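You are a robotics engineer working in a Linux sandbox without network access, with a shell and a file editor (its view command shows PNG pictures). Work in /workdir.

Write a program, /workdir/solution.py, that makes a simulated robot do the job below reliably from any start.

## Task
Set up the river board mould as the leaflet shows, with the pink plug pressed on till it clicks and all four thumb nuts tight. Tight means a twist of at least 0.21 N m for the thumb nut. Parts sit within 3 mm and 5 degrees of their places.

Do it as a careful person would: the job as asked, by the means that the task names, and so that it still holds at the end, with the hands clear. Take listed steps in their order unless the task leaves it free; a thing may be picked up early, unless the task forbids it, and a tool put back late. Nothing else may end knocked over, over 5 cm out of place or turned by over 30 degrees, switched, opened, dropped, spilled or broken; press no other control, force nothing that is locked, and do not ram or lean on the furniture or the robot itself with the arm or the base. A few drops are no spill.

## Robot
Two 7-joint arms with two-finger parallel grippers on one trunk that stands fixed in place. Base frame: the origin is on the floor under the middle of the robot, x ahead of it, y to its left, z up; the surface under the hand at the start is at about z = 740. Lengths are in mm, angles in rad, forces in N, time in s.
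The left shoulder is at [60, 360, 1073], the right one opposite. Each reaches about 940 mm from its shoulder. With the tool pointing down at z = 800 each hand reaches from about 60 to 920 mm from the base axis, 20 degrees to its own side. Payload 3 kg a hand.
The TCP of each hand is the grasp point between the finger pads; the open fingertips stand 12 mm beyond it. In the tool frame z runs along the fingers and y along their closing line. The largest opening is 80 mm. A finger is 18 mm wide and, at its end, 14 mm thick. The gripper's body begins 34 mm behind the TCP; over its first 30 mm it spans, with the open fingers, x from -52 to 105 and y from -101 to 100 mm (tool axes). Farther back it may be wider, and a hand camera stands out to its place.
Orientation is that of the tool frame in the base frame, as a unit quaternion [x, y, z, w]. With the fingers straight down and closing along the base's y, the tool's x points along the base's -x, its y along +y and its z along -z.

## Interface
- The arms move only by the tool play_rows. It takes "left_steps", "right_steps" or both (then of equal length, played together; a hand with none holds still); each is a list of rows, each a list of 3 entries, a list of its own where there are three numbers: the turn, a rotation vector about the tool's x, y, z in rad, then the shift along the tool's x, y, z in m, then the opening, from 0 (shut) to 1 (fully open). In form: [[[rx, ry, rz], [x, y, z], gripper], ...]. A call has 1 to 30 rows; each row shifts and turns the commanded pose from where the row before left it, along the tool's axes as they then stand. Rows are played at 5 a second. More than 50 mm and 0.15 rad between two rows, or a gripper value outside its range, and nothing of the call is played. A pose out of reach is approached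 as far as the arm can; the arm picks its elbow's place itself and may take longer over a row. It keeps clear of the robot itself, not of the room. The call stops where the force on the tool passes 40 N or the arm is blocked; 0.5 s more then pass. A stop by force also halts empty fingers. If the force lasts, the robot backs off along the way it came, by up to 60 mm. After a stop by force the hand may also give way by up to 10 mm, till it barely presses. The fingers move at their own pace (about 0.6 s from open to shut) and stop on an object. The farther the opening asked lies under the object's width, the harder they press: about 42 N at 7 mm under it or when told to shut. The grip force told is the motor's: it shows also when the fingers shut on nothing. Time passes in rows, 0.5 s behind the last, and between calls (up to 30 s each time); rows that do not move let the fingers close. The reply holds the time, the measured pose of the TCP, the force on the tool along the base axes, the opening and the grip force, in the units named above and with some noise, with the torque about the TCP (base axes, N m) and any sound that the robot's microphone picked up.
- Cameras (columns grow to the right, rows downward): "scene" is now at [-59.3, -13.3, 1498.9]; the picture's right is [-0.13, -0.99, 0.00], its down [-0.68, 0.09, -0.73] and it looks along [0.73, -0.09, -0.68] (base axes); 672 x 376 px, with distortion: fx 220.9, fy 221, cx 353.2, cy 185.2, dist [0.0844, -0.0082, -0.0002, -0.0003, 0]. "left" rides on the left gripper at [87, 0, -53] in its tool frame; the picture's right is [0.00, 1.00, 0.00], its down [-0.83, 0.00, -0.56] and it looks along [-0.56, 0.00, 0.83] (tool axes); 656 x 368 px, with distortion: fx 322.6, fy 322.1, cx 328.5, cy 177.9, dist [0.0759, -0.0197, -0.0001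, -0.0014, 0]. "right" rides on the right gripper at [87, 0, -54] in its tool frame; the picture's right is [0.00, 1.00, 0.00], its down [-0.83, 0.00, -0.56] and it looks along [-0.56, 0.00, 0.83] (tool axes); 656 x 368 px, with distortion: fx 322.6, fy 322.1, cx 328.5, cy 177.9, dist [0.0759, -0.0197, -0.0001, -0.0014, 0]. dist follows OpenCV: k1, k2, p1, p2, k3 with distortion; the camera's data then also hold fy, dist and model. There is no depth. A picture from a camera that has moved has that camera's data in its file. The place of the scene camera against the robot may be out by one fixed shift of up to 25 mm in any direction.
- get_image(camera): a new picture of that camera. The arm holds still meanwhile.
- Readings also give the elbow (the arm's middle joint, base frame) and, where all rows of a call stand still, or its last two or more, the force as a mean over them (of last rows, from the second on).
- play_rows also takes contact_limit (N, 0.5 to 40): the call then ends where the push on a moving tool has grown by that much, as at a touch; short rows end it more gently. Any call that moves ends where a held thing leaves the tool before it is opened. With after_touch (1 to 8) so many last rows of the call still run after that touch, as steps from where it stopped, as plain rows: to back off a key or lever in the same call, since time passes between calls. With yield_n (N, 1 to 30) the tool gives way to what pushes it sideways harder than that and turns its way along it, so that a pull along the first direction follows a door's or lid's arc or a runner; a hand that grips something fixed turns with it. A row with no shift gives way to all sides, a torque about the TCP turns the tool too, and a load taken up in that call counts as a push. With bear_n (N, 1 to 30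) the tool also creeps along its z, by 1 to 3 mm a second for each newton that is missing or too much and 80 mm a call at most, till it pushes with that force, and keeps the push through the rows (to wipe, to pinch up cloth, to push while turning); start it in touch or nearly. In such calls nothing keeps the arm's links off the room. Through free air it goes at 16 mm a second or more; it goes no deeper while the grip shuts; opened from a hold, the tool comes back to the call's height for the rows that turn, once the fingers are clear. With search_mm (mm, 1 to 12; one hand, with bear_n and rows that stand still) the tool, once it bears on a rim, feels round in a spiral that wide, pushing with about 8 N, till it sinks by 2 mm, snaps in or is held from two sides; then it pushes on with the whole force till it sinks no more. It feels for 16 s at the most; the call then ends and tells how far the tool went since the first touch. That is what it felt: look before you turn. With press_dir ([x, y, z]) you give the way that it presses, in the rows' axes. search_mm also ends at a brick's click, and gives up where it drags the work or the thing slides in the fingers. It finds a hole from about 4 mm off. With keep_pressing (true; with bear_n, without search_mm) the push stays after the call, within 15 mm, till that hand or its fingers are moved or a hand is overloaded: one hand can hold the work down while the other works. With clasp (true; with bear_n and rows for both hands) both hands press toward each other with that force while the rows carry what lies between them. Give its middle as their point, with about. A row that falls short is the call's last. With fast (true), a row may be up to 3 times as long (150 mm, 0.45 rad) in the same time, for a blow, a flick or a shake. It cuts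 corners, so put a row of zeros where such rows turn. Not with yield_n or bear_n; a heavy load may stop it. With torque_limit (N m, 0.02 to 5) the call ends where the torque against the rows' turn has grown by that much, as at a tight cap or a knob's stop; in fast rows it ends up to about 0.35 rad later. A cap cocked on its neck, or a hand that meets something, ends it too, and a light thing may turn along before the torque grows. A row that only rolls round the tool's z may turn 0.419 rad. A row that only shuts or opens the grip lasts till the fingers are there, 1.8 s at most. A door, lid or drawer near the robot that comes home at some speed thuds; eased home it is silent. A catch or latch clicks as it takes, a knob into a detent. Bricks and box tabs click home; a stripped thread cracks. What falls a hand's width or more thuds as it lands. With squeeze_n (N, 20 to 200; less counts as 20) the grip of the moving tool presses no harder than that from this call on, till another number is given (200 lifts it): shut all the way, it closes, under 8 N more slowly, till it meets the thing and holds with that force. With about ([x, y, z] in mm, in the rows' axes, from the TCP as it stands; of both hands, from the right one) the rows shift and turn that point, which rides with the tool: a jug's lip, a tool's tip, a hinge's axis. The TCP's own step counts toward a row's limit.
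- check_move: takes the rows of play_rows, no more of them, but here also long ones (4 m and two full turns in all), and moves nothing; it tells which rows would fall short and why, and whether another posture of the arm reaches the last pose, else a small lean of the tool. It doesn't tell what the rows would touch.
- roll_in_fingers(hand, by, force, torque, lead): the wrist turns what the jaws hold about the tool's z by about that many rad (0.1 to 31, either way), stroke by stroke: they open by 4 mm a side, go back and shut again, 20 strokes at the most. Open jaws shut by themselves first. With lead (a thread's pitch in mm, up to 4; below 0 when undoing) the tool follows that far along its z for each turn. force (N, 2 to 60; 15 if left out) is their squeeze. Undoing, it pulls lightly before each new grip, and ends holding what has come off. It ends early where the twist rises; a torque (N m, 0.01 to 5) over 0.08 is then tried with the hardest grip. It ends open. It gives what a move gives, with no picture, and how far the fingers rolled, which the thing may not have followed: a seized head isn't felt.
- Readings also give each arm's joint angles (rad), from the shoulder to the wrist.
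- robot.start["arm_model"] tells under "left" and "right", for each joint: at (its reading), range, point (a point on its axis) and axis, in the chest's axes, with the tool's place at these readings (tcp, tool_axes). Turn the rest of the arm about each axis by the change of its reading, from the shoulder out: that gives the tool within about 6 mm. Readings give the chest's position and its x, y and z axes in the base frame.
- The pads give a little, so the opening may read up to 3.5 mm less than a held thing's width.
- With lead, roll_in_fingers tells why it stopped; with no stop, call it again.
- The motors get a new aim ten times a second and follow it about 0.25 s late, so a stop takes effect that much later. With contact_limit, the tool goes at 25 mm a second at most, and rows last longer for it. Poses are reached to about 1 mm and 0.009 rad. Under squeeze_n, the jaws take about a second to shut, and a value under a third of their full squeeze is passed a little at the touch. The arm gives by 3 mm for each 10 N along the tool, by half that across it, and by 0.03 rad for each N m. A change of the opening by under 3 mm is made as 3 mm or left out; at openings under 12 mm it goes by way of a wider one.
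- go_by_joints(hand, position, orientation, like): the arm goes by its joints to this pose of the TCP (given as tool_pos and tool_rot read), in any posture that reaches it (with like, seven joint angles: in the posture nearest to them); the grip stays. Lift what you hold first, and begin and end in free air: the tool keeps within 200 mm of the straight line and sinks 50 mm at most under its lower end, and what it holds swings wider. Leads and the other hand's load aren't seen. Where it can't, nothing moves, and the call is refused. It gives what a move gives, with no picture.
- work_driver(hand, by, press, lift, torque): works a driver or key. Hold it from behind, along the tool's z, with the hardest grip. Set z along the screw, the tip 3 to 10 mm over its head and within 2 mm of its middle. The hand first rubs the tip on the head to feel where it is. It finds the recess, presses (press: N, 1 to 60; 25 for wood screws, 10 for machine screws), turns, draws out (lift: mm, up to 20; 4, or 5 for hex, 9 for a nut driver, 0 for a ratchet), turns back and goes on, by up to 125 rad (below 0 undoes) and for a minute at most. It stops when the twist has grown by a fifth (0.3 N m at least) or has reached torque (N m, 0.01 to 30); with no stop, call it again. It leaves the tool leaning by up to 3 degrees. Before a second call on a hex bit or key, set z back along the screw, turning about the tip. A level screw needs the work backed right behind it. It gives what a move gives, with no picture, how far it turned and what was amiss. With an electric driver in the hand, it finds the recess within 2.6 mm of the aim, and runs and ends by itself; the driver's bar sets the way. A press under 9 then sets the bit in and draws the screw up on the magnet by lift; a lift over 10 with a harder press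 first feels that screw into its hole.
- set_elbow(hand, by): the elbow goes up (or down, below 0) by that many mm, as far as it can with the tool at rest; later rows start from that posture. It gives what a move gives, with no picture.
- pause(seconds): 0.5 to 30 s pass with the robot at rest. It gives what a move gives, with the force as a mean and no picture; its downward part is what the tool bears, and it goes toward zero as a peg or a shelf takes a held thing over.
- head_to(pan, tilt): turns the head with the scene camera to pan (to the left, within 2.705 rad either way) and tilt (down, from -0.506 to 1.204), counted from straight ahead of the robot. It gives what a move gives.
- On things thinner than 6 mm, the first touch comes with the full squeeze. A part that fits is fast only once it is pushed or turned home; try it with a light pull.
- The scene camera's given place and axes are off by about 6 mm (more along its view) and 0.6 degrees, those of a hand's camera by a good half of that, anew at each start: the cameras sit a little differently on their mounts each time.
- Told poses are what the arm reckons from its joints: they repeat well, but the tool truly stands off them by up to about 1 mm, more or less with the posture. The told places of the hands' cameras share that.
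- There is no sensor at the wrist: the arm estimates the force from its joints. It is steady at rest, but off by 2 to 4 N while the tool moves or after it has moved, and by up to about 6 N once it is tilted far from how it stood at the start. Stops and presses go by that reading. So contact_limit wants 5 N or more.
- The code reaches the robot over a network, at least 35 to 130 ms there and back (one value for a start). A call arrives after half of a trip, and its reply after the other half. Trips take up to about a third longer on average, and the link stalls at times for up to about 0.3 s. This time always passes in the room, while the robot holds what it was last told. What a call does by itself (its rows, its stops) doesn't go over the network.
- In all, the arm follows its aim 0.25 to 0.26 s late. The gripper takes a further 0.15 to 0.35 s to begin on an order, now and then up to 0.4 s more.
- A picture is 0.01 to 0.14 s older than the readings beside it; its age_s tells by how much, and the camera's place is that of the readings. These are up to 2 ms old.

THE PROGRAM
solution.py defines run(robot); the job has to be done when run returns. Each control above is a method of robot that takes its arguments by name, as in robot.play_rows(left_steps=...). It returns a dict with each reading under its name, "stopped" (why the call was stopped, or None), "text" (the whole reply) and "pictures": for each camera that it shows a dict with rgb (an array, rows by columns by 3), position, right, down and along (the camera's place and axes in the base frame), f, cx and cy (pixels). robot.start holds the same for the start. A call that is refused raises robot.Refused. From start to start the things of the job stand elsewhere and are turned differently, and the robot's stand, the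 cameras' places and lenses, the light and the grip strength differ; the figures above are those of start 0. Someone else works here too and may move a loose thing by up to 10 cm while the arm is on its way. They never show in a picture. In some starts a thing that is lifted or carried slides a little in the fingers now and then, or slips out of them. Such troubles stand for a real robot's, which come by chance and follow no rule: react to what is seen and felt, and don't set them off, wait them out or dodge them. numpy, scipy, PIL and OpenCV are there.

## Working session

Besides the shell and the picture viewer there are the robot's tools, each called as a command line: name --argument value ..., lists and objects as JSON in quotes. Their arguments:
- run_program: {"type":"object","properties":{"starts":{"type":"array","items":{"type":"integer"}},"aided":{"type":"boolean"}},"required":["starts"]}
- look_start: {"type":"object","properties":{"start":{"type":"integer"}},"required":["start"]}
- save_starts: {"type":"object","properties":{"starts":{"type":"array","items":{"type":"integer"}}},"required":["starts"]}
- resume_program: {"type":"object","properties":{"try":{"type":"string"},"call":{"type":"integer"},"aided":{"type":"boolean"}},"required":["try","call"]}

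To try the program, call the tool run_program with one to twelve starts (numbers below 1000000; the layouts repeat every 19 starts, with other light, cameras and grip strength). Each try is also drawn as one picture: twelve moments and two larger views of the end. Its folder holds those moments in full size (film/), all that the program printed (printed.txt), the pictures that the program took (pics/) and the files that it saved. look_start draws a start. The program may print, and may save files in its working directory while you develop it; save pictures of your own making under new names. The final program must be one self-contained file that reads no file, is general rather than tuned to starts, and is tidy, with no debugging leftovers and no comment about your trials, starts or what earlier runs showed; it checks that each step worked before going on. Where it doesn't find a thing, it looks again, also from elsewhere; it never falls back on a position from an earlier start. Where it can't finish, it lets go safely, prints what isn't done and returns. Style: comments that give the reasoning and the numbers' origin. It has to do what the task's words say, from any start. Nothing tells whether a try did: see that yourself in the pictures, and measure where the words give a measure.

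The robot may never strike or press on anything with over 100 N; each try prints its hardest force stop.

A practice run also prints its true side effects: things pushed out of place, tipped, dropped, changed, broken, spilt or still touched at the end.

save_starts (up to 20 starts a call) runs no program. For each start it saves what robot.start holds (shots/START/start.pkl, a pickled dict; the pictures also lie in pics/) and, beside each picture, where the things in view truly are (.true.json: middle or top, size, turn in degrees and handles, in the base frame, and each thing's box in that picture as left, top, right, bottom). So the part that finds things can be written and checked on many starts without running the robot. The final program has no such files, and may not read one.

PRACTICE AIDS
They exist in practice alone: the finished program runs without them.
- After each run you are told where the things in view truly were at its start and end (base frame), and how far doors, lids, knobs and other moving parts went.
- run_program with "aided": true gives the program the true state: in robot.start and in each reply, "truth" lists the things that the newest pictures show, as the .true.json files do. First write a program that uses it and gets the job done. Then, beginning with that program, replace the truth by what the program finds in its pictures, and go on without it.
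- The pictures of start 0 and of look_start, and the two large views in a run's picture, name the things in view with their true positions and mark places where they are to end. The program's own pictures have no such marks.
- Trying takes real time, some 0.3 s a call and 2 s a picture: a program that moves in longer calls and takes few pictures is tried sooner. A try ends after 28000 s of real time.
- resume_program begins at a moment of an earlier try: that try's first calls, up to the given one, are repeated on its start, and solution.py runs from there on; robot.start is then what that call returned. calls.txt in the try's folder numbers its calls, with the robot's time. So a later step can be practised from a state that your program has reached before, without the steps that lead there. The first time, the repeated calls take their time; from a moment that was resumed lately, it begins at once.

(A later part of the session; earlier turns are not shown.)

```bash
cd /workdir; cat src/30_vision* src/35_search*
```

```text
# ---------------------------------------------------------------- seeing
# Things are measured by fitting their models to the edges in the hand cameras' pictures.

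class View:
    """A picture with the pose at which it was taken: the tool's, or else the head camera's."""

    def __init__(self, arm, picture):
        self.arm = arm
        if arm:
            self.tool, self.fingers = arm.tool, finger_shape(round(arm.gap), 1.0)
        else:
            axes = [picture[axis] for axis in ("right", "down", "along")]
            self.tool = pose(np.transpose(axes), picture["position"])
        self.focal = np.array([picture["f"], picture["fy"]])
        self.centre = np.array([picture["cx"], picture["cy"]])
        self.lens = picture["dist"]
        self.image = cv2.GaussianBlur(picture["rgb"].astype(np.float32), (0, 0), 0.7)
        self.size = np.array(self.image.shape[1::-1])
        self.nudge = np.eye(4)              # this posture's own error, where it is known

    @property
    def camera(self):
        return self.tool @ self.nudge @ self.arm.mount if self.arm else self.tool

    def project(self, points):
        """Pixels of points in the base frame; far off the picture for those it cannot show."""
        local = carry(inverse(self.camera), points)
        depth = np.maximum(local[..., 2], 1.0)
        x, y = np.clip(local[..., 0] / depth, -1.5, 1.5), np.clip(local[..., 1] / depth, -1.5, 1.5)
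        k1, k2, p1, p2, k3 = self.lens
        r2 = x * x + y * y
        gain = 1 + r2 * (k1 + r2 * (k2 + r2 * k3))
        bent = np.stack([x * gain + 2 * p1 * x * y + p2 * (r2 + 2 * x * x),
                         y * gain + 2 * p2 * x * y + p1 * (r2 + 2 * y * y)], axis=-1)
        return bent * self.focal + self.centre

    def contains(self, pixels, border=5):
        return np.all((pixels > border) & (pixels < self.size - border), axis=-1)

    def sample(self, pixels):
        pixels = pixels.astype(np.float32)
        colours = cv2.remap(self.image, pixels[..., 0], pixels[..., 1], cv2.INTER_LINEAR,
                            borderMode=cv2.BORDER_REPLICATE)
        return colours * self.arm.gain if self.arm else colours

    def shows(self, points, thing, others):
        """Which points on a thing are not hidden by itself, the fingers or other things."""
        eye = self.camera[:3, 3]
        into = inverse(thing.pose)
        shown = ~thing.shape.hides(carry(into, eye), carry(into, points), -0.4)
        # An edge close beside another thing's outline is as good as hidden, but one that only
        # touches that thing is not: so the others are grown and the points drawn toward the eye.
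        drawn = points + 3 * unit(eye - points)
        for shape, frame in [(self.fingers, self.tool)] + [
                (other.shape, other.pose) for other in others if other is not thing]:
            into = inverse(frame)
            shown &= ~shape.hides(carry(into, eye), carry(into, drawn), 0.6)
        return shown


class Profiles:
    """The picture's edge strength across each visible edge sample of a thing."""

    STEP = 0.5                              # px between the values of a profile
    FAINT = 7.0                             # grey levels a px; the grain stays under that

    def __init__(self, view, thing, others, reach):
        eye = view.camera[:3, 3]
        edges = thing.shape.seen_from(carry(inverse(thing.pose), eye))
        edges = edges[view.contains(view.project(carry(thing.pose, edges[:, 0])))]
        points, vectors = carry(thing.pose, edges[:, 0]), edges[:, 1:6] @ thing.pose[:3, :3].T
        pixels = view.project(points)
        tangent = unit(view.project(points + 0.1 * vectors[:, 0]) - pixels)
        normal = tangent[:, ::-1] * [1, -1]
        keep = view.shows(points, thing, others)
        for face in (1, 2):                 # the two edges of a face seen edge on run together
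            width = abs(dot(view.project(points + vectors[:, face + 2]) - pixels, normal))
            keep &= (width > 3) | (width < 0.7) | (dot(vectors[:, face], eye - points) < 0)
        edges, points, pixels, tangent, normal = (
            values[keep] for values in (edges, points, pixels, tangent, normal))
        self.view, self.count, self.points, self.local = view, len(points), points, edges[:, 0]
        # px across the edge for a mm of shift along each base axis, and for a twist of the thing
        self.rate = np.stack([dot(view.project(points + 0.05 * axis) - pixels, normal) / 0.05
                              for axis in np.eye(3)], axis=-1)
        self.jacobian = self.twist_rate(thing.pose)
        # The models are good to a tenth of a millimetre, which counts close to the camera.
        self.slack = np.hypot(edges[:, 6, 0], 0.1) * norm(self.rate, axis=1)
        half = int(reach / self.STEP) + 2
        self.offsets = np.arange(-half, half + 1) * self.STEP
        self.strength = np.zeros((self.count, len(self.offsets)), np.float32)
        if self.count:
            line = pixels[:, None] + normal[:, None] * self.offsets[:, None]
            colours = sum(view.sample(line + k * tangent[:, None]) for k in (-1, 0, 1)) / 3
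            self.strength[:, 1:-1] = norm(colours[:, 2:] - colours[:, :-2], axis=2)

    def twist_rate(self, frame):
        """px across each edge for a twist of the thing in the axes of a frame."""
        rate = self.rate @ frame[:3, :3]
        return np.c_[rate, np.cross(carry(inverse(frame), self.points), rate)]

    def peaks(self):
        """From 0 to 1 at each peak of the strength: a strong edge counts little more than a fair one."""
        strength = self.strength
        top = (strength >= np.roll(strength, 1, 1)) & (strength >= np.roll(strength, -1, 1))
        return top * strength ** 2 / (strength ** 2 + (1.5 * self.FAINT) ** 2)

    def nearest(self, width):
        """The offset in px of the best edge near each sample, and its weight in a fit."""
        merit = self.peaks() * np.sqrt(self.strength) * np.exp(-0.5 * (self.offsets / width) ** 2)
        rows, best = np.arange(self.count), merit[:, 2:-2].argmax(axis=1) + 2
        before, peak, after = (self.strength[rows, best + k] for k in (-1, 0, 1))
        bend = np.minimum(before - 2 * peak + after, -1e-3)
        offset = self.offsets[best] + self.STEP * np.clip(0.5 * (before - after) / bend, -1, 1)
        variance = 0.3 ** 2 + self.slack ** 2 + (0.6 * self.FAINT / (peak + 0.1)) ** 2
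        weight = (merit[rows, best] > 0) / variance / (1 + (offset / width) ** 2 / variance) ** 2
        self.found = (peak > 0.7 * self.FAINT) & (abs(offset) < 1.2 + self.slack)
        return offset, weight / 4           # neighbouring samples share their errors


def best_twist(jacobian, peaks, spread):
    """The twist, within the spread, that lays the most edge samples on their profiles' peaks."""
    every = 1 + len(peaks) // 600
    jacobian, peaks = jacobian[::every] * spread / Profiles.STEP, peaks[::every].astype(np.float32)
    rows, middle = np.arange(len(peaks)), peaks.shape[1] // 2
    # Samples of a kind that is rare (the ends of a long part) count for more than the many others.
    share = dot(jacobian @ inverse(jacobian.T @ jacobian + np.eye(6)), jacobian)
    weight = np.sqrt(share) / np.sqrt(share).sum()

    def scores(trials, blur):
        kernel = np.exp(-0.5 * (np.arange(-12, 13) * Profiles.STEP / blur) ** 2)
        spreaded = np.max([np.roll(peaks, k - 12, 1) * v for k, v in enumerate(kernel)], axis=0)
        columns = np.clip(np.rint(trials @ jacobian.T).astype(int) + middle, 0, 2 * middle)
        return spreaded[rows, columns] @ weight - 0.004 * dot(trials, trials)

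    random = np.random.default_rng(0)
    trials = np.vstack([np.zeros(6), random.normal(size=(2500, 6)) * 1.2])
    for blur, keep in ((2.0, 60), (1.4, 30), (1.0, 15), (0.8, 1)):
        best = trials[np.argsort(-scores(trials, blur))[:keep]]
        scatter = inverse(jacobian.T @ jacobian / len(rows) / (3 * blur) ** 2 + 3 * np.eye(6))
        trials = np.vstack([best, best[random.integers(keep, size=1200)]
                            + random.multivariate_normal(np.zeros(6), scatter, 1200)])
    return best[0] * spread


def adjust(twists, spreads, terms):
    """One least-squares step for some twists, each expected to lie within its spread.

    A term holds the numbers of the twists that it depends on, the px across some edges for these
    twists, and the edges' offsets and weights. Gives the new twists and their doubts.
    """
    scale = spreads.ravel()
    matrix, vector = np.eye(scale.size), -twists.ravel() / scale
    for numbers, jacobian, offset, weight in terms:
        index = np.add.outer(6 * np.array(numbers), np.arange(6)).ravel()
        jacobian = jacobian * scale[index]
        matrix[np.ix_(index, index)] += jacobian.T * weight @ jacobian
        vector[index] += jacobian.T @ (weight * offset)
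    covariance = inverse(matrix)
    return (twists + spreads * (covariance @ vector).reshape(-1, 6),
            spreads * np.sqrt(np.diag(covariance)).reshape(-1, 6))


class Fit:
    """The motion that lays the edges of a group of things on those in some views.

    The spread says how far off the group may be: shifts and turns along the axes of the frame
    (the first thing's, if none is given). The other things have a little play against the first.
    The support is the share of the models' edges that the pictures then show.
    """

    PLAY = 0.3

    def __init__(self, group, views, others, spread, frame=None):
        frame = group[0].pose if frame is None else frame
        others = [other for other in others if other not in group]
        spreads = np.array([spread] + [
            np.array([1, 1, 0.5, 1e-3, 1e-3, 2 / thing.kind.size[0] if thing.kind.period else 1e-6])
            * self.PLAY * (1e-3 if thing is group[0] else 1) for thing in group])
        twists, doubts = np.zeros_like(spreads), spreads
        self.support, self.count, self.views = 0.0, 0, 0

        def place():
            self.twist, self.doubt = twists[0], doubts[0]
            self.motion = frame @ from_twist(self.twist) @ inverse(frame)
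            self.poses = [self.motion @ thing.pose @ from_twist(own)
                          for thing, own in zip(group, twists[1:])]
            self.pose = self.poses[0]

        def measure(reach):
            place()
            trial = [Thing(thing.kind, where) for thing, where in zip(group, self.poses)]
            profiles = [(number, Profiles(view, thing, trial + others, reach))
                        for view in views for number, thing in enumerate(trial, 1)]
            return [(number, p, p.twist_rate(self.motion @ frame))
                    for number, p in profiles if p.count]

        seen = measure(1)
        if seen:
            jacobian = np.vstack([rate for _, _, rate in seen])
            wander = norm(jacobian * spread, axis=1).max()
            peaks = np.vstack([p.peaks() for _, p, _ in measure(min(3 * wander + 6, 60))])
            twists[0] = best_twist(jacobian, peaks, spreads[0])
        for width in (2.0, 1.5, 1.2, 1.0):
            seen = measure(3)
            if not seen:
                break
            twists, doubts = adjust(twists, spreads, [
                ((0, number), np.c_[rate, p.jacobian], *p.nearest(width)) for number, p, rate in seen])
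            found = np.hstack([p.found for _, p, _ in seen])
            sharp = np.hstack([1 / (1 + 2 * p.slack) for _, p, _ in seen])
            self.support, self.count = found @ sharp / sharp.sum(), len(found)
            self.views = len({p.view for _, p, _ in seen if p.count > 15})
        place()


def lying(kind, mm, degrees, height=0.6):
    """The spread of a thing that lies flat."""
    return [mm, mm, height, 0.05 * DEG, 0.05 * DEG, degrees * DEG if kind.period else 1e-6]


def plain(fit, kind):
    """Whether a thing is plainly there. A long part fits half its edges even when it has been
    moved along itself; a small shiny one may lose half of them to the glare."""
    return fit.support > (0.7 if kind.period else 0.4)


def calibrate(views, things, widths):
    """Finds how the cameras sit on the hands, together with the poses of things that lie flat.

    From differently turned views the things agree only if the mounts are right. Each view may be
    off by the arm's own error in that posture; the things share one error in height.
    """
    arms = list(dict.fromkeys(view.arm for view in views))
    blocks = arms + views + things + ["height"]
    spreads = np.array([[4, 4, 4, DEG, DEG, DEG]] * len(arms)
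                       + [[0.4, 0.4, 0.4, 0.08 * DEG, 0.08 * DEG, 0.08 * DEG]] * len(views)
                       + [[10, 10, 0.1, 1e-4, 1e-4, 5 * DEG]] * len(things)
                       + [[1e-3, 1e-3, 10, 1e-5, 1e-5, 1e-5]])
    twists = np.zeros((len(blocks), 6))
    twists[:len(arms + views)] = ([to_twist(inverse(MOUNT) @ arm.mount) for arm in arms]
                                  + [to_twist(view.nudge) for view in views])
    first = [thing.pose for thing in things]
    for width in widths:
        terms = []
        for view, thing in itertools.product(views, things):
            guess = thing.pose
            if width > 3:                   # far off as yet: let this view find the thing by itself
                thing.pose = Fit([thing], [view], things, [5, 5, 4, 1e-3, 1e-3, DEG]).pose
            p = Profiles(view, thing, things, 3)
            if p.count:
                offset, weight = p.nearest(min(width, 2))
                offset += dot(p.rate, p.points - carry(guess, p.local))
                terms.append(([blocks.index(block) for block in (view.arm, view, thing, "height")],
                              np.c_[-p.twist_rate(view.camera), -p.twist_rate(view.tool),
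                                    p.jacobian, p.twist_rate(np.eye(4))], offset, weight))
            thing.pose = guess
        twists, _ = adjust(twists, spreads, terms)
        for arm in arms:
            arm.mount = MOUNT @ from_twist(twists[blocks.index(arm)])
        for view in views:
            view.nudge = from_twist(twists[blocks.index(view)])
        for thing, frame in zip(things, first):
            thing.pose = shift(0, 0, twists[-1, 2]) @ frame @ from_twist(twists[blocks.index(thing)])
# ---------------------------------------------------------------- finding
# The pictures are laid onto the level plane of a part's top. Only what truly lies in that plane
# falls on the same spot in all of them, and there the top's outline and hue are looked for.

MAT_THICKNESS = 12
SEARCH = (330, 620)                         # how far from the base parts are looked for, along x, y


def plan_view(views, plane, xs, ys, kind):
    """For each cell of a plane: its edge's doubled angle as a vector, and how near its hue is."""
    points = carry(plane, np.stack([*np.meshgrid(xs, ys), np.zeros((len(ys), len(xs)))], axis=-1))
    total, seen = np.zeros((len(ys), len(xs), 3), np.float32), 0
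    for view in views:
        pixels = view.project(points)
        colours = np.log(view.sample(pixels) + 5)
        dy, dx = np.gradient(colours, axis=(0, 1))
        edge = np.dstack([dot(dx, dx) - dot(dy, dy), 2 * dot(dx, dy)])
        edge /= norm(edge, axis=2, keepdims=True) + 0.07 ** 2     # a step of 7 % counts half
        miss = (colours[..., ::2] - colours[..., 1:2] - kind.hue) / kind.hue_spread
        weight = (view.contains(pixels) * norm(points - view.camera[:3, 3], axis=2) ** -4)[..., None]
        total += weight * np.dstack([edge, np.exp(-0.5 * dot(miss, miss))])
        seen += weight
    return total / (seen + 1e-20)


def candidates(kind, views, ground, half_size, cell, count):
    """The likeliest poses of a part that lies on a level ground, with their scores up to 1."""
    edges = kind.shape.edges
    edges = edges[(abs(edges[:, 1, 2]) < 0.1) & (edges[:, 2, 2] > -0.5)]
    top = np.median(edges[:, 0, 2])
    edges = edges[abs(edges[:, 0, 2] - top) < 1]
    radius = norm(edges[:, 0, :2], axis=1).max()
    reach = int(radius / cell) + 2
    xs, ys = (cell * np.arange(-half // cell - reach, half // cell + reach) for half in half_size)
    plan = plan_view(views, ground @ shift(0, 0, top), xs, ys, kind).astype(np.float32)
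    xs, ys = xs[reach:-reach], ys[reach:-reach]
    yaws = np.arange(0, kind.period or 1e-6, 2 * cell / radius)
    best, best_yaw = np.zeros((2, len(ys), len(xs)), np.float32)
    for yaw in yaws:
        points, out = (carry(turn(0, 0, yaw), v) for v in (edges[:, 0], np.cross(edges[:, 1], UP)))
        template = np.zeros((2 * reach + 1, 2 * reach + 1, 3), np.float32)
        for channel, where, value in ((0, points, out[:, 0] ** 2 - out[:, 1] ** 2),
                                      (1, points, 2 * out[:, 0] * out[:, 1]),
                                      (2, points - 1.5 * cell * out, 1)):
            column, row = np.rint(where[:, :2].T / cell).astype(int) + reach
            np.add.at(template[..., channel], (row, column), value / len(edges) / 2)
        score = cv2.matchTemplate(plan, template, cv2.TM_CCORR)
        best_yaw[score > best] = yaw
        best = np.maximum(best, score)
    rows, columns = np.nonzero((best > 0) & (best == cv2.dilate(best, np.ones((7, 7)))))
    found = [(best[i, j], ground @ level(xs[j], ys[i], 0, best_yaw[i, j]))
             for i, j in zip(rows, columns)]
    return sorted(found, key=lambda candidate: -candidate[0])[:count]


def fits_between(thing, others, overlap=1.5):
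    """Whether a thing can lie where it seems to, and is not one of the others seen again."""
    return all(other.distance(thing.shape, thing.pose) > -overlap
               and (other.kind is not thing.kind or norm((other.pose - thing.pose)[:3, 3]) > 10)
               for other in others)


def both_ways(kind, frame):
    """A rough outline does not tell a part from the same part turned round."""
    return [Thing(kind, frame @ turn(0, 0, yaw)) for yaw in ((0, np.pi) if kind.period > np.pi else (0,))]


def find(kind, count, views, mat, known):
    """Up to so many parts of a kind on the mat, beside the things that are known.

    Bars and washers may lie on sticks. A part counts only if its whole model fits two views or
    more. Score and support add up to 1.6 or more for true parts, and to 1.4 at most for others.
    """
    fits = []
    for height in (STICK.size[2], 0) if kind in (BAR, WASHER) else (0,):
        for score, frame in candidates(kind, views, mat @ shift(0, 0, height), SEARCH, 2, count + 14):
            if score > 0.45 and fits_between(Thing(kind, frame), known):
                for guess in both_ways(kind, frame):
                    fit = Fit([guess], views, known, lying(kind, 1.5, 1, 1.5))
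                    fits.append((score + fit.support * (fit.views > 1), Thing(kind, fit.pose)))
    found = []
    for merit, thing in sorted(fits, key=lambda fit: -fit[0]):
        if merit > 1.5 and len(found) < count and fits_between(thing, known + found):
            found.append(thing)
    return found


def find_fallen(kind, views, mat, known):
    """A part that has fallen off the mat or onto other things, where it may lean; or None."""
    guesses = [(score, frame) for height in range(-MAT_THICKNESS, 68, 5)
               for score, frame in candidates(kind, views, mat @ shift(0, 0, height), SEARCH, 3 if kind.period else 2, 12)
               if fits_between(Thing(kind, frame), known, 6)]
    lean = np.arctan(14 / kind.size[0]) if kind.period else 12 * DEG
    spread = np.array([2.5, 2.5, 3, 10 * DEG, lean, 2 * DEG if kind.period else 1e-6])
    best, most = None, 0.7
    for _, frame in sorted(guesses, key=lambda guess: -guess[0])[:16]:
        for thing in both_ways(kind, frame):
            for share in (1, 0.6, 0.3):
                fit = Fit([thing], views, known, share * spread)
                thing.pose = fit.pose
            if lean_of(thing.pose) < 0.3 * lean:        # too little to tell from lying flat
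                thing.pose = level(*thing.pose[:3, 3], yaw_of(thing.pose))
            if fit.support > most and fit.views > 1 and fits_between(thing, known):
                best, most = thing, fit.support
    return best
```

```bash
cd /workdir; cat src/40_arm* src/50_plan*
```

```text
# ---------------------------------------------------------------- the arms

DOWN = pose(np.diag([-1.0, 1.0, -1.0]))     # fingers down, closing along y
FULL_OPENING = 80.0
ROW_MM, ROW_RAD = 40.0, 0.13                # under the 50 mm and 0.15 rad that a row may have
LOADED_MM = 25.0                            # a row with a part in the hand
SETTLE_ROWS = 2                             # with a call's last 0.5 s, time to come to rest
STRETCH = 709.0                             # shoulder to wrist; the arm gives up at 715
# The hand camera as the robot's description gives it: right, down, along and place.
MOUNT = pose(Rotation.from_matrix([[0, -0.827, -0.562], [1, 0, 0], [0, -0.562, 0.827]])
             .as_matrix(), (86.6, 0, -53.3))


class Trouble(Exception):
    """A step that could not be done."""


def upright(position, yaw, tilt=0.0):
    """A tool pose; a tilt above 0 lifts the camera and makes it look more steeply down."""
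    return level(*position, yaw) @ turn(0, tilt, 0) @ DOWN


class Arm:
    def __init__(self, robot, name):
        self.robot, self.name = robot, name
        self.side = 1 if name == "left" else -1
        model, chest = robot.start["arm_model"][name], robot.start["chest position"]
        self.shoulder = np.add(chest, model["point"][1])
        wrist = np.array(model["tool_axes"]) @ np.subtract(model["point"][5], model["tcp"])
        self.wrist_out, self.wrist_back = norm(wrist[:2]), -wrist[2]
        # The last joint reads 0 with the camera toward the shoulder; the arms are mirrored.
        self.roll_range = sorted(self.side * np.array(model["range"][6]))
        self.mount = MOUNT
        self.gain = np.ones(3, np.float32)  # evens out the camera's brightness and colour cast
        self.snapped = False                # whether the microphone has heard a push fit go home
        self.read(robot.start)
        self.load = None                    # the move whose thing it holds
        self.aim = self.tool                # rows count from the commanded pose, so track it
        self.opening = min(self.gap, FULL_OPENING)
        self.home = upright(self.shoulder + [380, 90 * self.side, -40], 0)
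        self.first_joints = self.joints

    def read(self, reply):
        rotation = Rotation.from_quat(reply[self.name + "_tool_rot"]).as_matrix()
        self.tool = pose(rotation, reply[self.name + "_tool_pos"])
        self.gap = reply[self.name + "_finger_gap"]
        self.force = np.array(reply[self.name + "_force"])
        self.joints = list(reply[self.name + "_joint angles"])
        self.snapped |= "snap" in reply["text"]
        return reply

    # -- reach

    def posture(self, tools):
        """How far the wrist is from the shoulder, and the last joint's angle, at tool poses."""
        x, y, z = np.einsum("...ij,...i->j...", tools[..., :3, :3], self.shoulder - tools[..., :3, 3])
        middle = np.mean(self.roll_range)
        return (np.hypot(np.hypot(x, y) - self.wrist_out, z + self.wrist_back),
                middle + wrap(np.arctan2(y, x) - middle))

    def strain(self, tools):
        """0 for an easy pose, rising to 1 at the limits of reach; above 1 is out of reach."""
        stretch, roll = self.posture(tools)
        spare = np.minimum(roll - self.roll_range[0], self.roll_range[1] - roll)
        return np.max([0 * roll, 1 + (stretch - STRETCH) / 25, 1 + (5 - spare / DEG) / 15], axis=0)

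    @property
    def drift(self):
        """The upper arm's twist: 0 with the elbow straight up. It grows over many moves, till the
        elbow sticks out sideways or a joint comes to its end."""
        return abs(self.joints[2])

    def heading(self, tool):
        """The tool's yaw, unwound the way that the last joint has to go, and its tilt."""
        toward = tool[:2, 3] - self.shoulder[:2]
        natural = np.arctan2(toward[1], toward[0]) + self.posture(tool)[1]
        yaw = natural + wrap(yaw_of(tool @ DOWN) - natural)
        return np.r_[yaw, to_twist(turn(0, 0, -yaw) @ tool @ DOWN)[3:5]]

    def line(self, start, goal, step=ROW_MM):
        """Poses from start to goal, one for each row. A thing that is held level stays level."""
        a, b = (np.r_[frame[:3, 3], self.heading(frame)] for frame in (start, goal))
        count = int(np.ceil(max(norm((b - a)[:3]) / step, norm((b - a)[3:]) / ROW_RAD, 1e-6)))
        return [level(*p[:4]) @ turn(p[4], p[5], 0) @ DOWN
                for p in np.linspace(a, b, count + 1)[1:]]

    # -- moves

    def play(self, poses, **options):
        """Plays one row for each pose and tells why they were stopped, if they were."""
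        for first in range(0, len(poses), 30):
            rows, start = [], self.aim
            for frame in poses[first:first + 30]:
                twist = to_twist(inverse(self.aim) @ frame)
                rows.append([twist[3:].tolist(), (twist[:3] / 1000).tolist(),
                             float(self.opening / FULL_OPENING)])
                self.aim = frame
            reply = self.read(self.robot.play_rows(**{self.name + "_steps": rows}, **options))
            stopped = reply["stopped"]
            if stopped and "on the row's line" in stopped:
                way = unit(self.aim[:3, 3] - start[:3, 3])
                self.aim = shift(*way * dot(way, self.tool[:3, 3] - start[:3, 3])) @ start
            elif stopped or "bear_n" in options:
                self.aim = self.tool
            if stopped and "left the tool" in stopped:
                raise Trouble(f"the part slipped out of the {self.name} hand")
            if stopped:
                return stopped
        return None

    def glide(self, *goals, step=ROW_MM, settle=SETTLE_ROWS, **options):
        """Goes through the goals in straight lines and comes to rest at the last."""
        poses = [self.aim]
        for goal in goals:
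            poses += self.line(poses[-1], goal, step)
        return self.play(poses[1:] + poses[-1:] * settle, **options)

    def move(self, *goals, exact=False):
        """A move through free air, corrected by the pose that the arm then tells.

        The joints stick and slip, so half a millimetre is as exact as it gets.
        """
        step = LOADED_MM if self.load else ROW_MM
        stopped = self.glide(*goals, step=step)
        for _ in range(4):
            miss = to_twist(inverse(goals[-1]) @ self.tool)
            if stopped or (norm(miss[:2]) < (0.5 if exact else 2) and abs(miss[2]) < 2
                           and norm(miss[3:]) < (0.25 if exact else 0.6) * DEG):
                break
            self.aim = self.tool
            stopped = self.glide(goals[-1], step=step)
        if stopped or norm(self.tool[:3, 3] - goals[-1][:3, 3]) > 3.5:
            raise Trouble(f"the {self.name} hand did not get where it should: {stopped}")

    def centre(self, goal):
        """Takes out the sideways lag that the arm gathers on a long way down."""
        for _ in range(2):
            miss = (goal - self.tool)[:2, 3]
            if norm(miss) > 0.7:
                self.glide(shift(*miss, 0) @ self.aim)

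    def go_home(self):
        """Goes out of the way, and there takes up the posture that it had at first."""
        if not np.allclose(self.aim, self.home, atol=3):
            self.move(self.home)
        if self.drift > 0.3:
            self.read(self.robot.go_by_joints(
                hand=self.name, position=self.home[:3, 3].tolist(), like=self.first_joints,
                orientation=Rotation.from_matrix(self.home[:3, :3]).as_quat().tolist()))
            self.aim = self.tool

    def wiggle(self, depth):
        """Sinks along a small rosette, so that a part finds a gap that it just misses.

        A radius of 1.4 mm is a little more than the arm takes up before its joints move at all.
        """
        angles = np.arange(11) * 150 * DEG
        corners = np.r_[0, 1.4 * np.exp(1j * angles), 0]
        shares = np.linspace(0, 1, 25)[1:]
        path = np.interp(shares, np.linspace(0, 1, len(corners)), corners)
        poses = [shift(point.real, point.imag, -depth * share) @ self.aim
                 for point, share in zip(path, shares)]
        self.play(poses + poses[-1:] * SETTLE_ROWS)

    def grip(self, opening):
        self.opening = float(np.clip(opening, 0, FULL_OPENING))
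        self.play([self.aim] * 3)

    def roll(self, by, **options):
        reply = self.read(self.robot.roll_in_fingers(hand=self.name, by=by, **options))
        self.aim, self.opening = self.tool, self.gap
        return reply

    def look_at(self, point, distance, yaw, tilt):
        """Looks at a point from a distance, or as near to that as the arm reaches with ease."""
        inward = unit((self.shoulder - point) * [1, 1, 0])
        for short, lean in itertools.product(range(0, 400, 30), (0, -10, 10, -20, 20)):
            tool = upright((0, 0, 0), yaw, tilt + lean * DEG)
            tool[:3, 3] = point + short * inward - carry(tool @ self.mount, [0, 0, distance])
            if self.strain(tool) < 0.9:
                self.move(tool)
                break
        return self.look()

    def look(self):
        self.view = View(self, self.robot.get_image(camera=self.name)["pictures"][self.name])
        return self.view
# ---------------------------------------------------------------- choosing a grip

ROOM = 1.5                                  # the least room between the hand and anything
HOVER = ROOM + 0.6                          # a height at which the fingertips surely have that
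TAKING, LEAVING = 10.0, 6.0                 # the opening beyond a part's width
CARRY = 135.0                               # the TCP over the mat: a held wall clears the studs
TILTS = np.arange(-25, 31, 5) * DEG


class Hold:
    """A way to hold a part from above, across its width, at a place x along it.

    The hand may tilt about its closing line, which reaches farther; it grips less well then.
    """

    def __init__(self, kind, x, tip, tilt, yaw):
        def span(half):
            outline = kind.shape.edges[:, 0]
            return outline[abs(outline[:, 0] - x) < half, 1]

        self.width, contact = np.ptp(span(PAD)), (max(tip, 0) + kind.size[2]) / 2
        self.taking, self.leaving = self.width + TAKING, self.width + LEAVING
        centre = (x, span(PAD).min() + self.width / 2, contact)
        self.x, self.tilt, self.lowest = x, tilt, tip - PAD * abs(np.sin(tilt))
        self.tool = upright(centre, yaw, tilt) @ shift(0, 0, (contact - tip) / np.cos(tilt) - TIP)
        # Where the fingertips reach under the part, it is let go that much over its place.
        self.drop = max(0.0, HOVER - self.lowest)
        # A slab swivels in the fingers where its wavy edge meets only the rim of a pad.
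        slant = (self.width - np.ptp(span(4))) * bool(kind.period)
        self.cost = abs(x) / 40 + abs(tilt) / (15 * DEG) + abs(tip - kind.tips[0]) / 6 + 3 * slant


class Touch:
    """Stands in for a hold: the shut fingers hover over the middle of a part's top."""

    taking = leaving = drop = lowest = 0.0

    def __init__(self, kind, tilt, yaw):
        self.tool = (upright((0, 0, kind.size[2] + HOVER), yaw, tilt)
                     @ shift(PAD * np.sign(tilt), 0, -TIP))
        self.cost = abs(tilt) / (15 * DEG)


@functools.lru_cache(maxsize=None)
def holds(kind):
    """More than 40 mm from its middle a long part would droop in the fingers."""
    offsets = range(-40, 41, 5) if kind.period else [0]
    yaws = (0, np.pi) if kind.period > np.pi else (0,)
    ways = list(itertools.product(offsets, kind.tips, TILTS, yaws))
    if kind is WASHER:                      # flat on the mat, the pads' lower corners have to do
        ways += [(-6 * np.sign(tilt), kind.tips[1] + PAD * abs(np.sin(tilt)), tilt, 0)
                 for tilt in TILTS if tilt]
    return [Hold(kind, *way) for way in ways]


def touches(kind):
    return [Touch(kind, tilt, yaw) for tilt in TILTS for yaw in np.arange(4) * np.pi / 2]


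def has_room(tool, opening, things, floor):
    hand = hand_shape(round(opening))
    nearest_first = sorted(things, key=lambda thing: norm(thing.pose[:3, 3] - tool[:3, 3]))
    return (carry(tool, hand.skin)[:, 2].min() > floor + ROOM
            and all(thing.distance(hand, tool) > ROOM for thing in nearest_first))


class Move:
    """One arm's way to bring a thing from its origin to a goal."""

    def __init__(self, cost, arm, hold, thing, take, leave):
        self.cost, self.arm, self.hold, self.thing = cost, arm, hold, thing
        self.grasp = inverse(thing.pose) @ take     # the tool in the thing's frame, as planned
        self.held = inverse(self.grasp)             # the thing in the tool's frame, as last seen
        self.origin, self.goal = thing.pose, leave @ self.held
        self.seat = None                            # the goal in the mould's frame, if it is there


def best_move(arms, thing, goal, ways, others, mat):
    """The easiest move of a thing to a goal by one of some holds, or None if there is none."""
    kind, options = thing.kind, []
    for arm in arms:
        ends = []
        for frame, leaving in ((thing.pose, False), (goal, True)):
            tools = np.array([frame @ spin for spin in kind.turns]) @ np.array(
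                [shift(0, 0, hold.drop * leaving) @ hold.tool for hold in ways])[:, None]
            raised = tools.copy()
            raised[..., 2, 3] = mat + CARRY
            strain = np.maximum(arm.strain(tools), arm.strain(raised))
            costs = np.where(strain < 1, 1.5 * strain + 0.05 * abs(arm.posture(tools)[1]), np.inf)
            ends.append([[(cost[i], tool[i]) for i in np.argsort(cost) if cost[i] < np.inf]
                         for cost, tool in zip(costs, tools)])
        options += [(hold.cost + takes[0][0] + leaves[0][0], arm, hold, takes, leaves)
                    for hold, takes, leaves in zip(ways, *ends) if takes and leaves]

    def first_free(poses, opening, frame, allowance=0.0):
        things, floor = others + [Thing(kind, frame)], min(mat, frame[2, 3])
        return next((tool for _, tool in poses
                     if has_room(shift(0, 0, allowance) @ tool, opening, things, floor)), None)

    for cost, arm, hold, takes, leaves in sorted(options, key=lambda option: option[0]):
        # In taking a thing, the fingertips may all but touch what it lies on.
        take = first_free(takes, hold.taking, thing.pose, hold.drop * (hold.lowest > 0))
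        leave = None if take is None else first_free(leaves, hold.leaving, goal)
        if leave is not None:
            return Move(cost, arm, hold, thing, take, leave)
    return None
```

```bash
cd /workdir; cat src/60_bench*
```

```text
# ---------------------------------------------------------------- the bench

QUARTER = np.pi / 2
SLAB_EDGE = 55.4            # the leaflet draws it at 56; this leaves the walls room to go down
SLAB_TOP = PLATE + 20
GROOVE = 116.0
# The leaflet's steps: the part, its places in the mould's frame, the height at which it first
# meets the pin, stud, groove or walls that guide it, and the heights of sharp ledges on its way.
Step = collections.namedtuple("Step", "kind places entry ledges", defaults=[()])
STEPS = [
    Step(PLUG, [level(*PIN, PLATE)], PLATE + 10),
    Step(WALNUT, [level(max(WALNUT_WIDTHS) / 2 - SLAB_EDGE, 0, PLATE, -QUARTER)], PLATE),
    Step(MAPLE, [level(SLAB_EDGE - max(MAPLE_WIDTHS) / 2, 0, PLATE, -QUARTER)], PLATE),
    Step(LONG_WALL, [level(-67, 0, PLATE, -QUARTER), level(67, 0, PLATE, QUARTER)], STUD_TOP,
         [WALL_TOP]),
    Step(END_WALL, [level(0, y, PLATE) for y in (GROOVE, -GROOVE)], WALL_TOP, [WALL_TOP, SLAB_TOP]),
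    Step(BLOCK, [level(0, y, SLAB_TOP) for y in (55, -55)], WALL_TOP),
    Step(BAR, [level(0, y, WALL_TOP) for y in (55, -55)], STUD_TOP),
    Step(WASHER, [level(x, y, BAR_TOP) for x, y in STUDS], STUD_TOP),
    Step(NUT, [level(x, y, BAR_TOP + 3) for x, y in STUDS], STUD_TOP),
]
NEEDED = {step.kind: len(step.places) for step in STEPS}
LARGE, SMALL = (LONG_WALL, MAPLE, WALNUT, BAR, END_WALL, BLOCK), (PLUG, NUT, WASHER)
TABLE = 740.0               # about; the robot's description says so
# Each hand's looks over its side of the bench: how far out from the base's middle, from what
# distance, and the tool's inward yaw and tilt in degrees. They are turned widely against each
# other so that they show every part from several sides and bring out the camera's mount.
LOOKS = [(300, 300, 0, 10), (330, 300, 90, 10), (170, 300, 170, 25), (70, 260, 100, -5),
         (60, 260, -50, 10)]
# From one round of looks to the next they are moved ahead, outward and turned by this much.
# None takes the hand far beyond the kit, since the bench stands in a corner of the room.
ELSEWHERE = [(40, 0, 0), (0, 20, -25), (60, -40, 20), (-50, -20, -10)]


class Bench:
    """What is known of the things on the bench, and the looks that find it out."""

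    def __init__(self, robot):
        self.robot = robot
        self.arms = [Arm(robot, name) for name in ("right", "left")]
        self.mould = []     # the base, then the parts that are in their places
        self.loose = []     # the parts that still lie about
        self.fixed = []     # what else the hands have to keep off
        self.fences = None  # how far a hand may go ahead, left and right, in the mould's frame
        self.rounds = itertools.cycle(ELSEWHERE)

    @property
    def frame(self):
        return self.mould[0].pose

    @property
    def mat(self):
        return self.frame[2, 3] if self.mould else TABLE

    def around(self, thing=None):
        return [other for other in self.mould + self.loose + self.fixed if other is not thing]

    def missing(self, kind):
        return NEEDED[kind] - sum(thing.kind is kind for thing in self.mould + self.loose)

    def make_way(self, arm=None):
        """Readies one arm for work, with the other out of its way."""
        for other in self.arms:
            if other is not arm or arm.drift > 0.7:
                other.go_home()

    def look_over(self, looks):
        ahead, aside, turned = next(self.rounds)
        views = []
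        for arm in self.arms:
            self.make_way(arm)
            arm.opening = FULL_OPENING
            for out, distance, yaw, tilt in looks:
                point = carry(self.frame, [ahead, arm.side * (out + aside), 20])
                views.append(arm.look_at(point, distance, -arm.side * (yaw + turned) * DEG, tilt * DEG))
        return views

    def find_base(self):
        """The head camera shows the base to within 50 mm; a hand's then tells its height by its size."""
        pictures = self.robot.start["pictures"]
        for pan in (0.0, -0.6, 0.6, None):
            for _, rough in candidates(BASE, [View(None, pictures["scene"])],
                                       shift(600, 0, TABLE), (300, 600), 4, 1):
                arm = self.arms[int(rough[1, 3] > 0)]
                self.make_way(arm)
                view = arm.look_at(rough[:3, 3] + [0, 0, 30], 400, 0, 10 * DEG)
                _, frame = max(
                    (found for z in range(-24, 41, 8) for found in
                     candidates(BASE, [view], shift(*rough[:2, 3], TABLE + z), (90, 90), 3, 1)),
                    key=lambda found: found[0])
                if plain(Fit([Thing(BASE, frame)], [view], [], lying(BASE, 3, 1, 4)), BASE):
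                    self.mould = [Thing(BASE, frame)]
                    return view
            if pan is not None:
                self.make_way()
                self.robot.head_to(pan=pan, tilt=0.75)
                pictures = self.robot.get_image(camera="scene")["pictures"]
        raise Trouble("the mould base is not to be seen")

    def balance_colours(self, views):
        """Sets each hand camera's gains by the base, which is white and as yet bare."""
        spots = carry(self.frame, np.c_[circle(0, 0, 50, 60), np.full(60, PLATE)])[None]
        for arm in self.arms:
            colours = np.vstack([view.sample(view.project(spots))[view.contains(view.project(spots))]
                                 for view in views if view.arm is arm])
            if len(colours):
                arm.gain *= WHITE / np.median(colours, axis=0)

    def survey(self):
        """The first look at everything, which also tells how the hand cameras sit."""
        views = [self.find_base()]
        base = self.mould[0]
        base.pose = base.pose @ turn(0, 0, wrap(yaw_of(base.pose), np.pi) - yaw_of(base.pose))
        views += self.look_over(LOOKS)
        self.balance_colours(views)
        calibrate(views, self.mould, (5, 4, 2, 1.5))
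        self.find_mould_anew(views)
        for kinds in (LARGE, SMALL):
            self.find_loose(kinds, views)
            calibrate(views, self.mould + self.loose, (2, 1.5, 1.2, 1))
        self.note_surroundings(views)
        if any(map(self.missing, NEEDED)):
            self.survey_again()

    def survey_again(self):
        """Keeps what still lies where it was, and looks for the rest."""
        views = self.look_over(LOOKS[:3])
        self.find_mould_anew(views)
        for thing in list(self.loose):
            fit = Fit([thing], views, self.around(), lying(thing.kind, 1.5, 1))
            thing.pose = fit.pose
            if not plain(fit, thing.kind):
                self.loose.remove(thing)
        self.find_loose(LARGE + SMALL, views)
        if any(map(self.missing, NEEDED)):
            views += self.look_over(LOOKS[2:])
            for kind in filter(self.missing, LARGE + SMALL):
                self.loose += filter(None, [find_fallen(kind, views, self.frame, self.mould + self.loose)])
        self.note_surroundings(views)

    def find_mould_anew(self, views):
        """Only the pin tells the base's ends apart, so both ways round are tried."""
        def fit_at(frame):
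            group = [thing.moved(frame @ inverse(self.frame)) for thing in self.mould]
            return Fit(group, views, self.loose, lying(BASE, 2, 1))

        for search in (False, True):
            frames = ([frame for _, frame in candidates(BASE, views, self.frame, (130, 130), 2, 3)]
                      if search else [self.frame])
            fit = max((fit_at(frame @ turn(0, 0, flip)) for frame in frames for flip in (0, np.pi)),
                      key=lambda fit: fit.support)
            if fit.support > 0.75:
                self.move_mould(level(*fit.pose[:2, 3], self.mat, yaw_of(fit.pose)) @ inverse(self.frame))
                return
        raise Trouble("the mould is not to be seen")

    def move_mould(self, motion):
        for thing in self.mould:
            thing.pose = motion @ thing.pose

    def find_loose(self, kinds, views):
        for kind in kinds:
            if self.missing(kind):
                self.loose += find(kind, self.missing(kind), views, self.frame, self.mould + self.loose)

    def note_surroundings(self, views):
        """The sticks under the washers, and fences round the kit.

        The leaflet leans behind the kit and the room's wall may be beside it; the pictures do not
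        tell how far off. So a hand keeps within 100 mm, half its width, of the kit as it lay at
        first. For a part that has come to lie farther out it may go only as far as it has to.
        """
        self.fixed = [thing for thing in self.fixed if thing.kind is STICK]
        for thing in self.loose:
            ground = shift(*thing.pose[:2, 3], self.mat)
            if (thing.kind is WASHER and thing.pose[2, 3] > self.mat + 4
                    and all(norm(stick.pose[:3, 3] - ground[:3, 3]) > 15 for stick in self.fixed)):
                self.fixed += [Thing(STICK, frame) for _, frame in
                               candidates(STICK, views, ground, (6, 6), 1, 1)]
        first = self.fences is None
        limits = [] if first else [self.fences]
        for thing in self.mould + self.loose:
            x, y, _ = carry(inverse(self.frame) @ thing.pose, thing.shape.skin).T
            aside = 100 if first or thing.kind.period else 45     # at a round part it can turn
            limits.append([x.max() + 25, y.max() + aside, aside - y.min()])
        self.fences = np.max(limits, axis=0)
        for distance, yaw, lean in zip(self.fences, (0, QUARTER, -QUARTER), (15 * DEG, 0, 0)):
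            self.fixed.append(Thing(FENCE, self.frame @ turn(0, 0, yaw) @ shift(distance, 0, 0)
                                    @ turn(0, lean, 0)))
```

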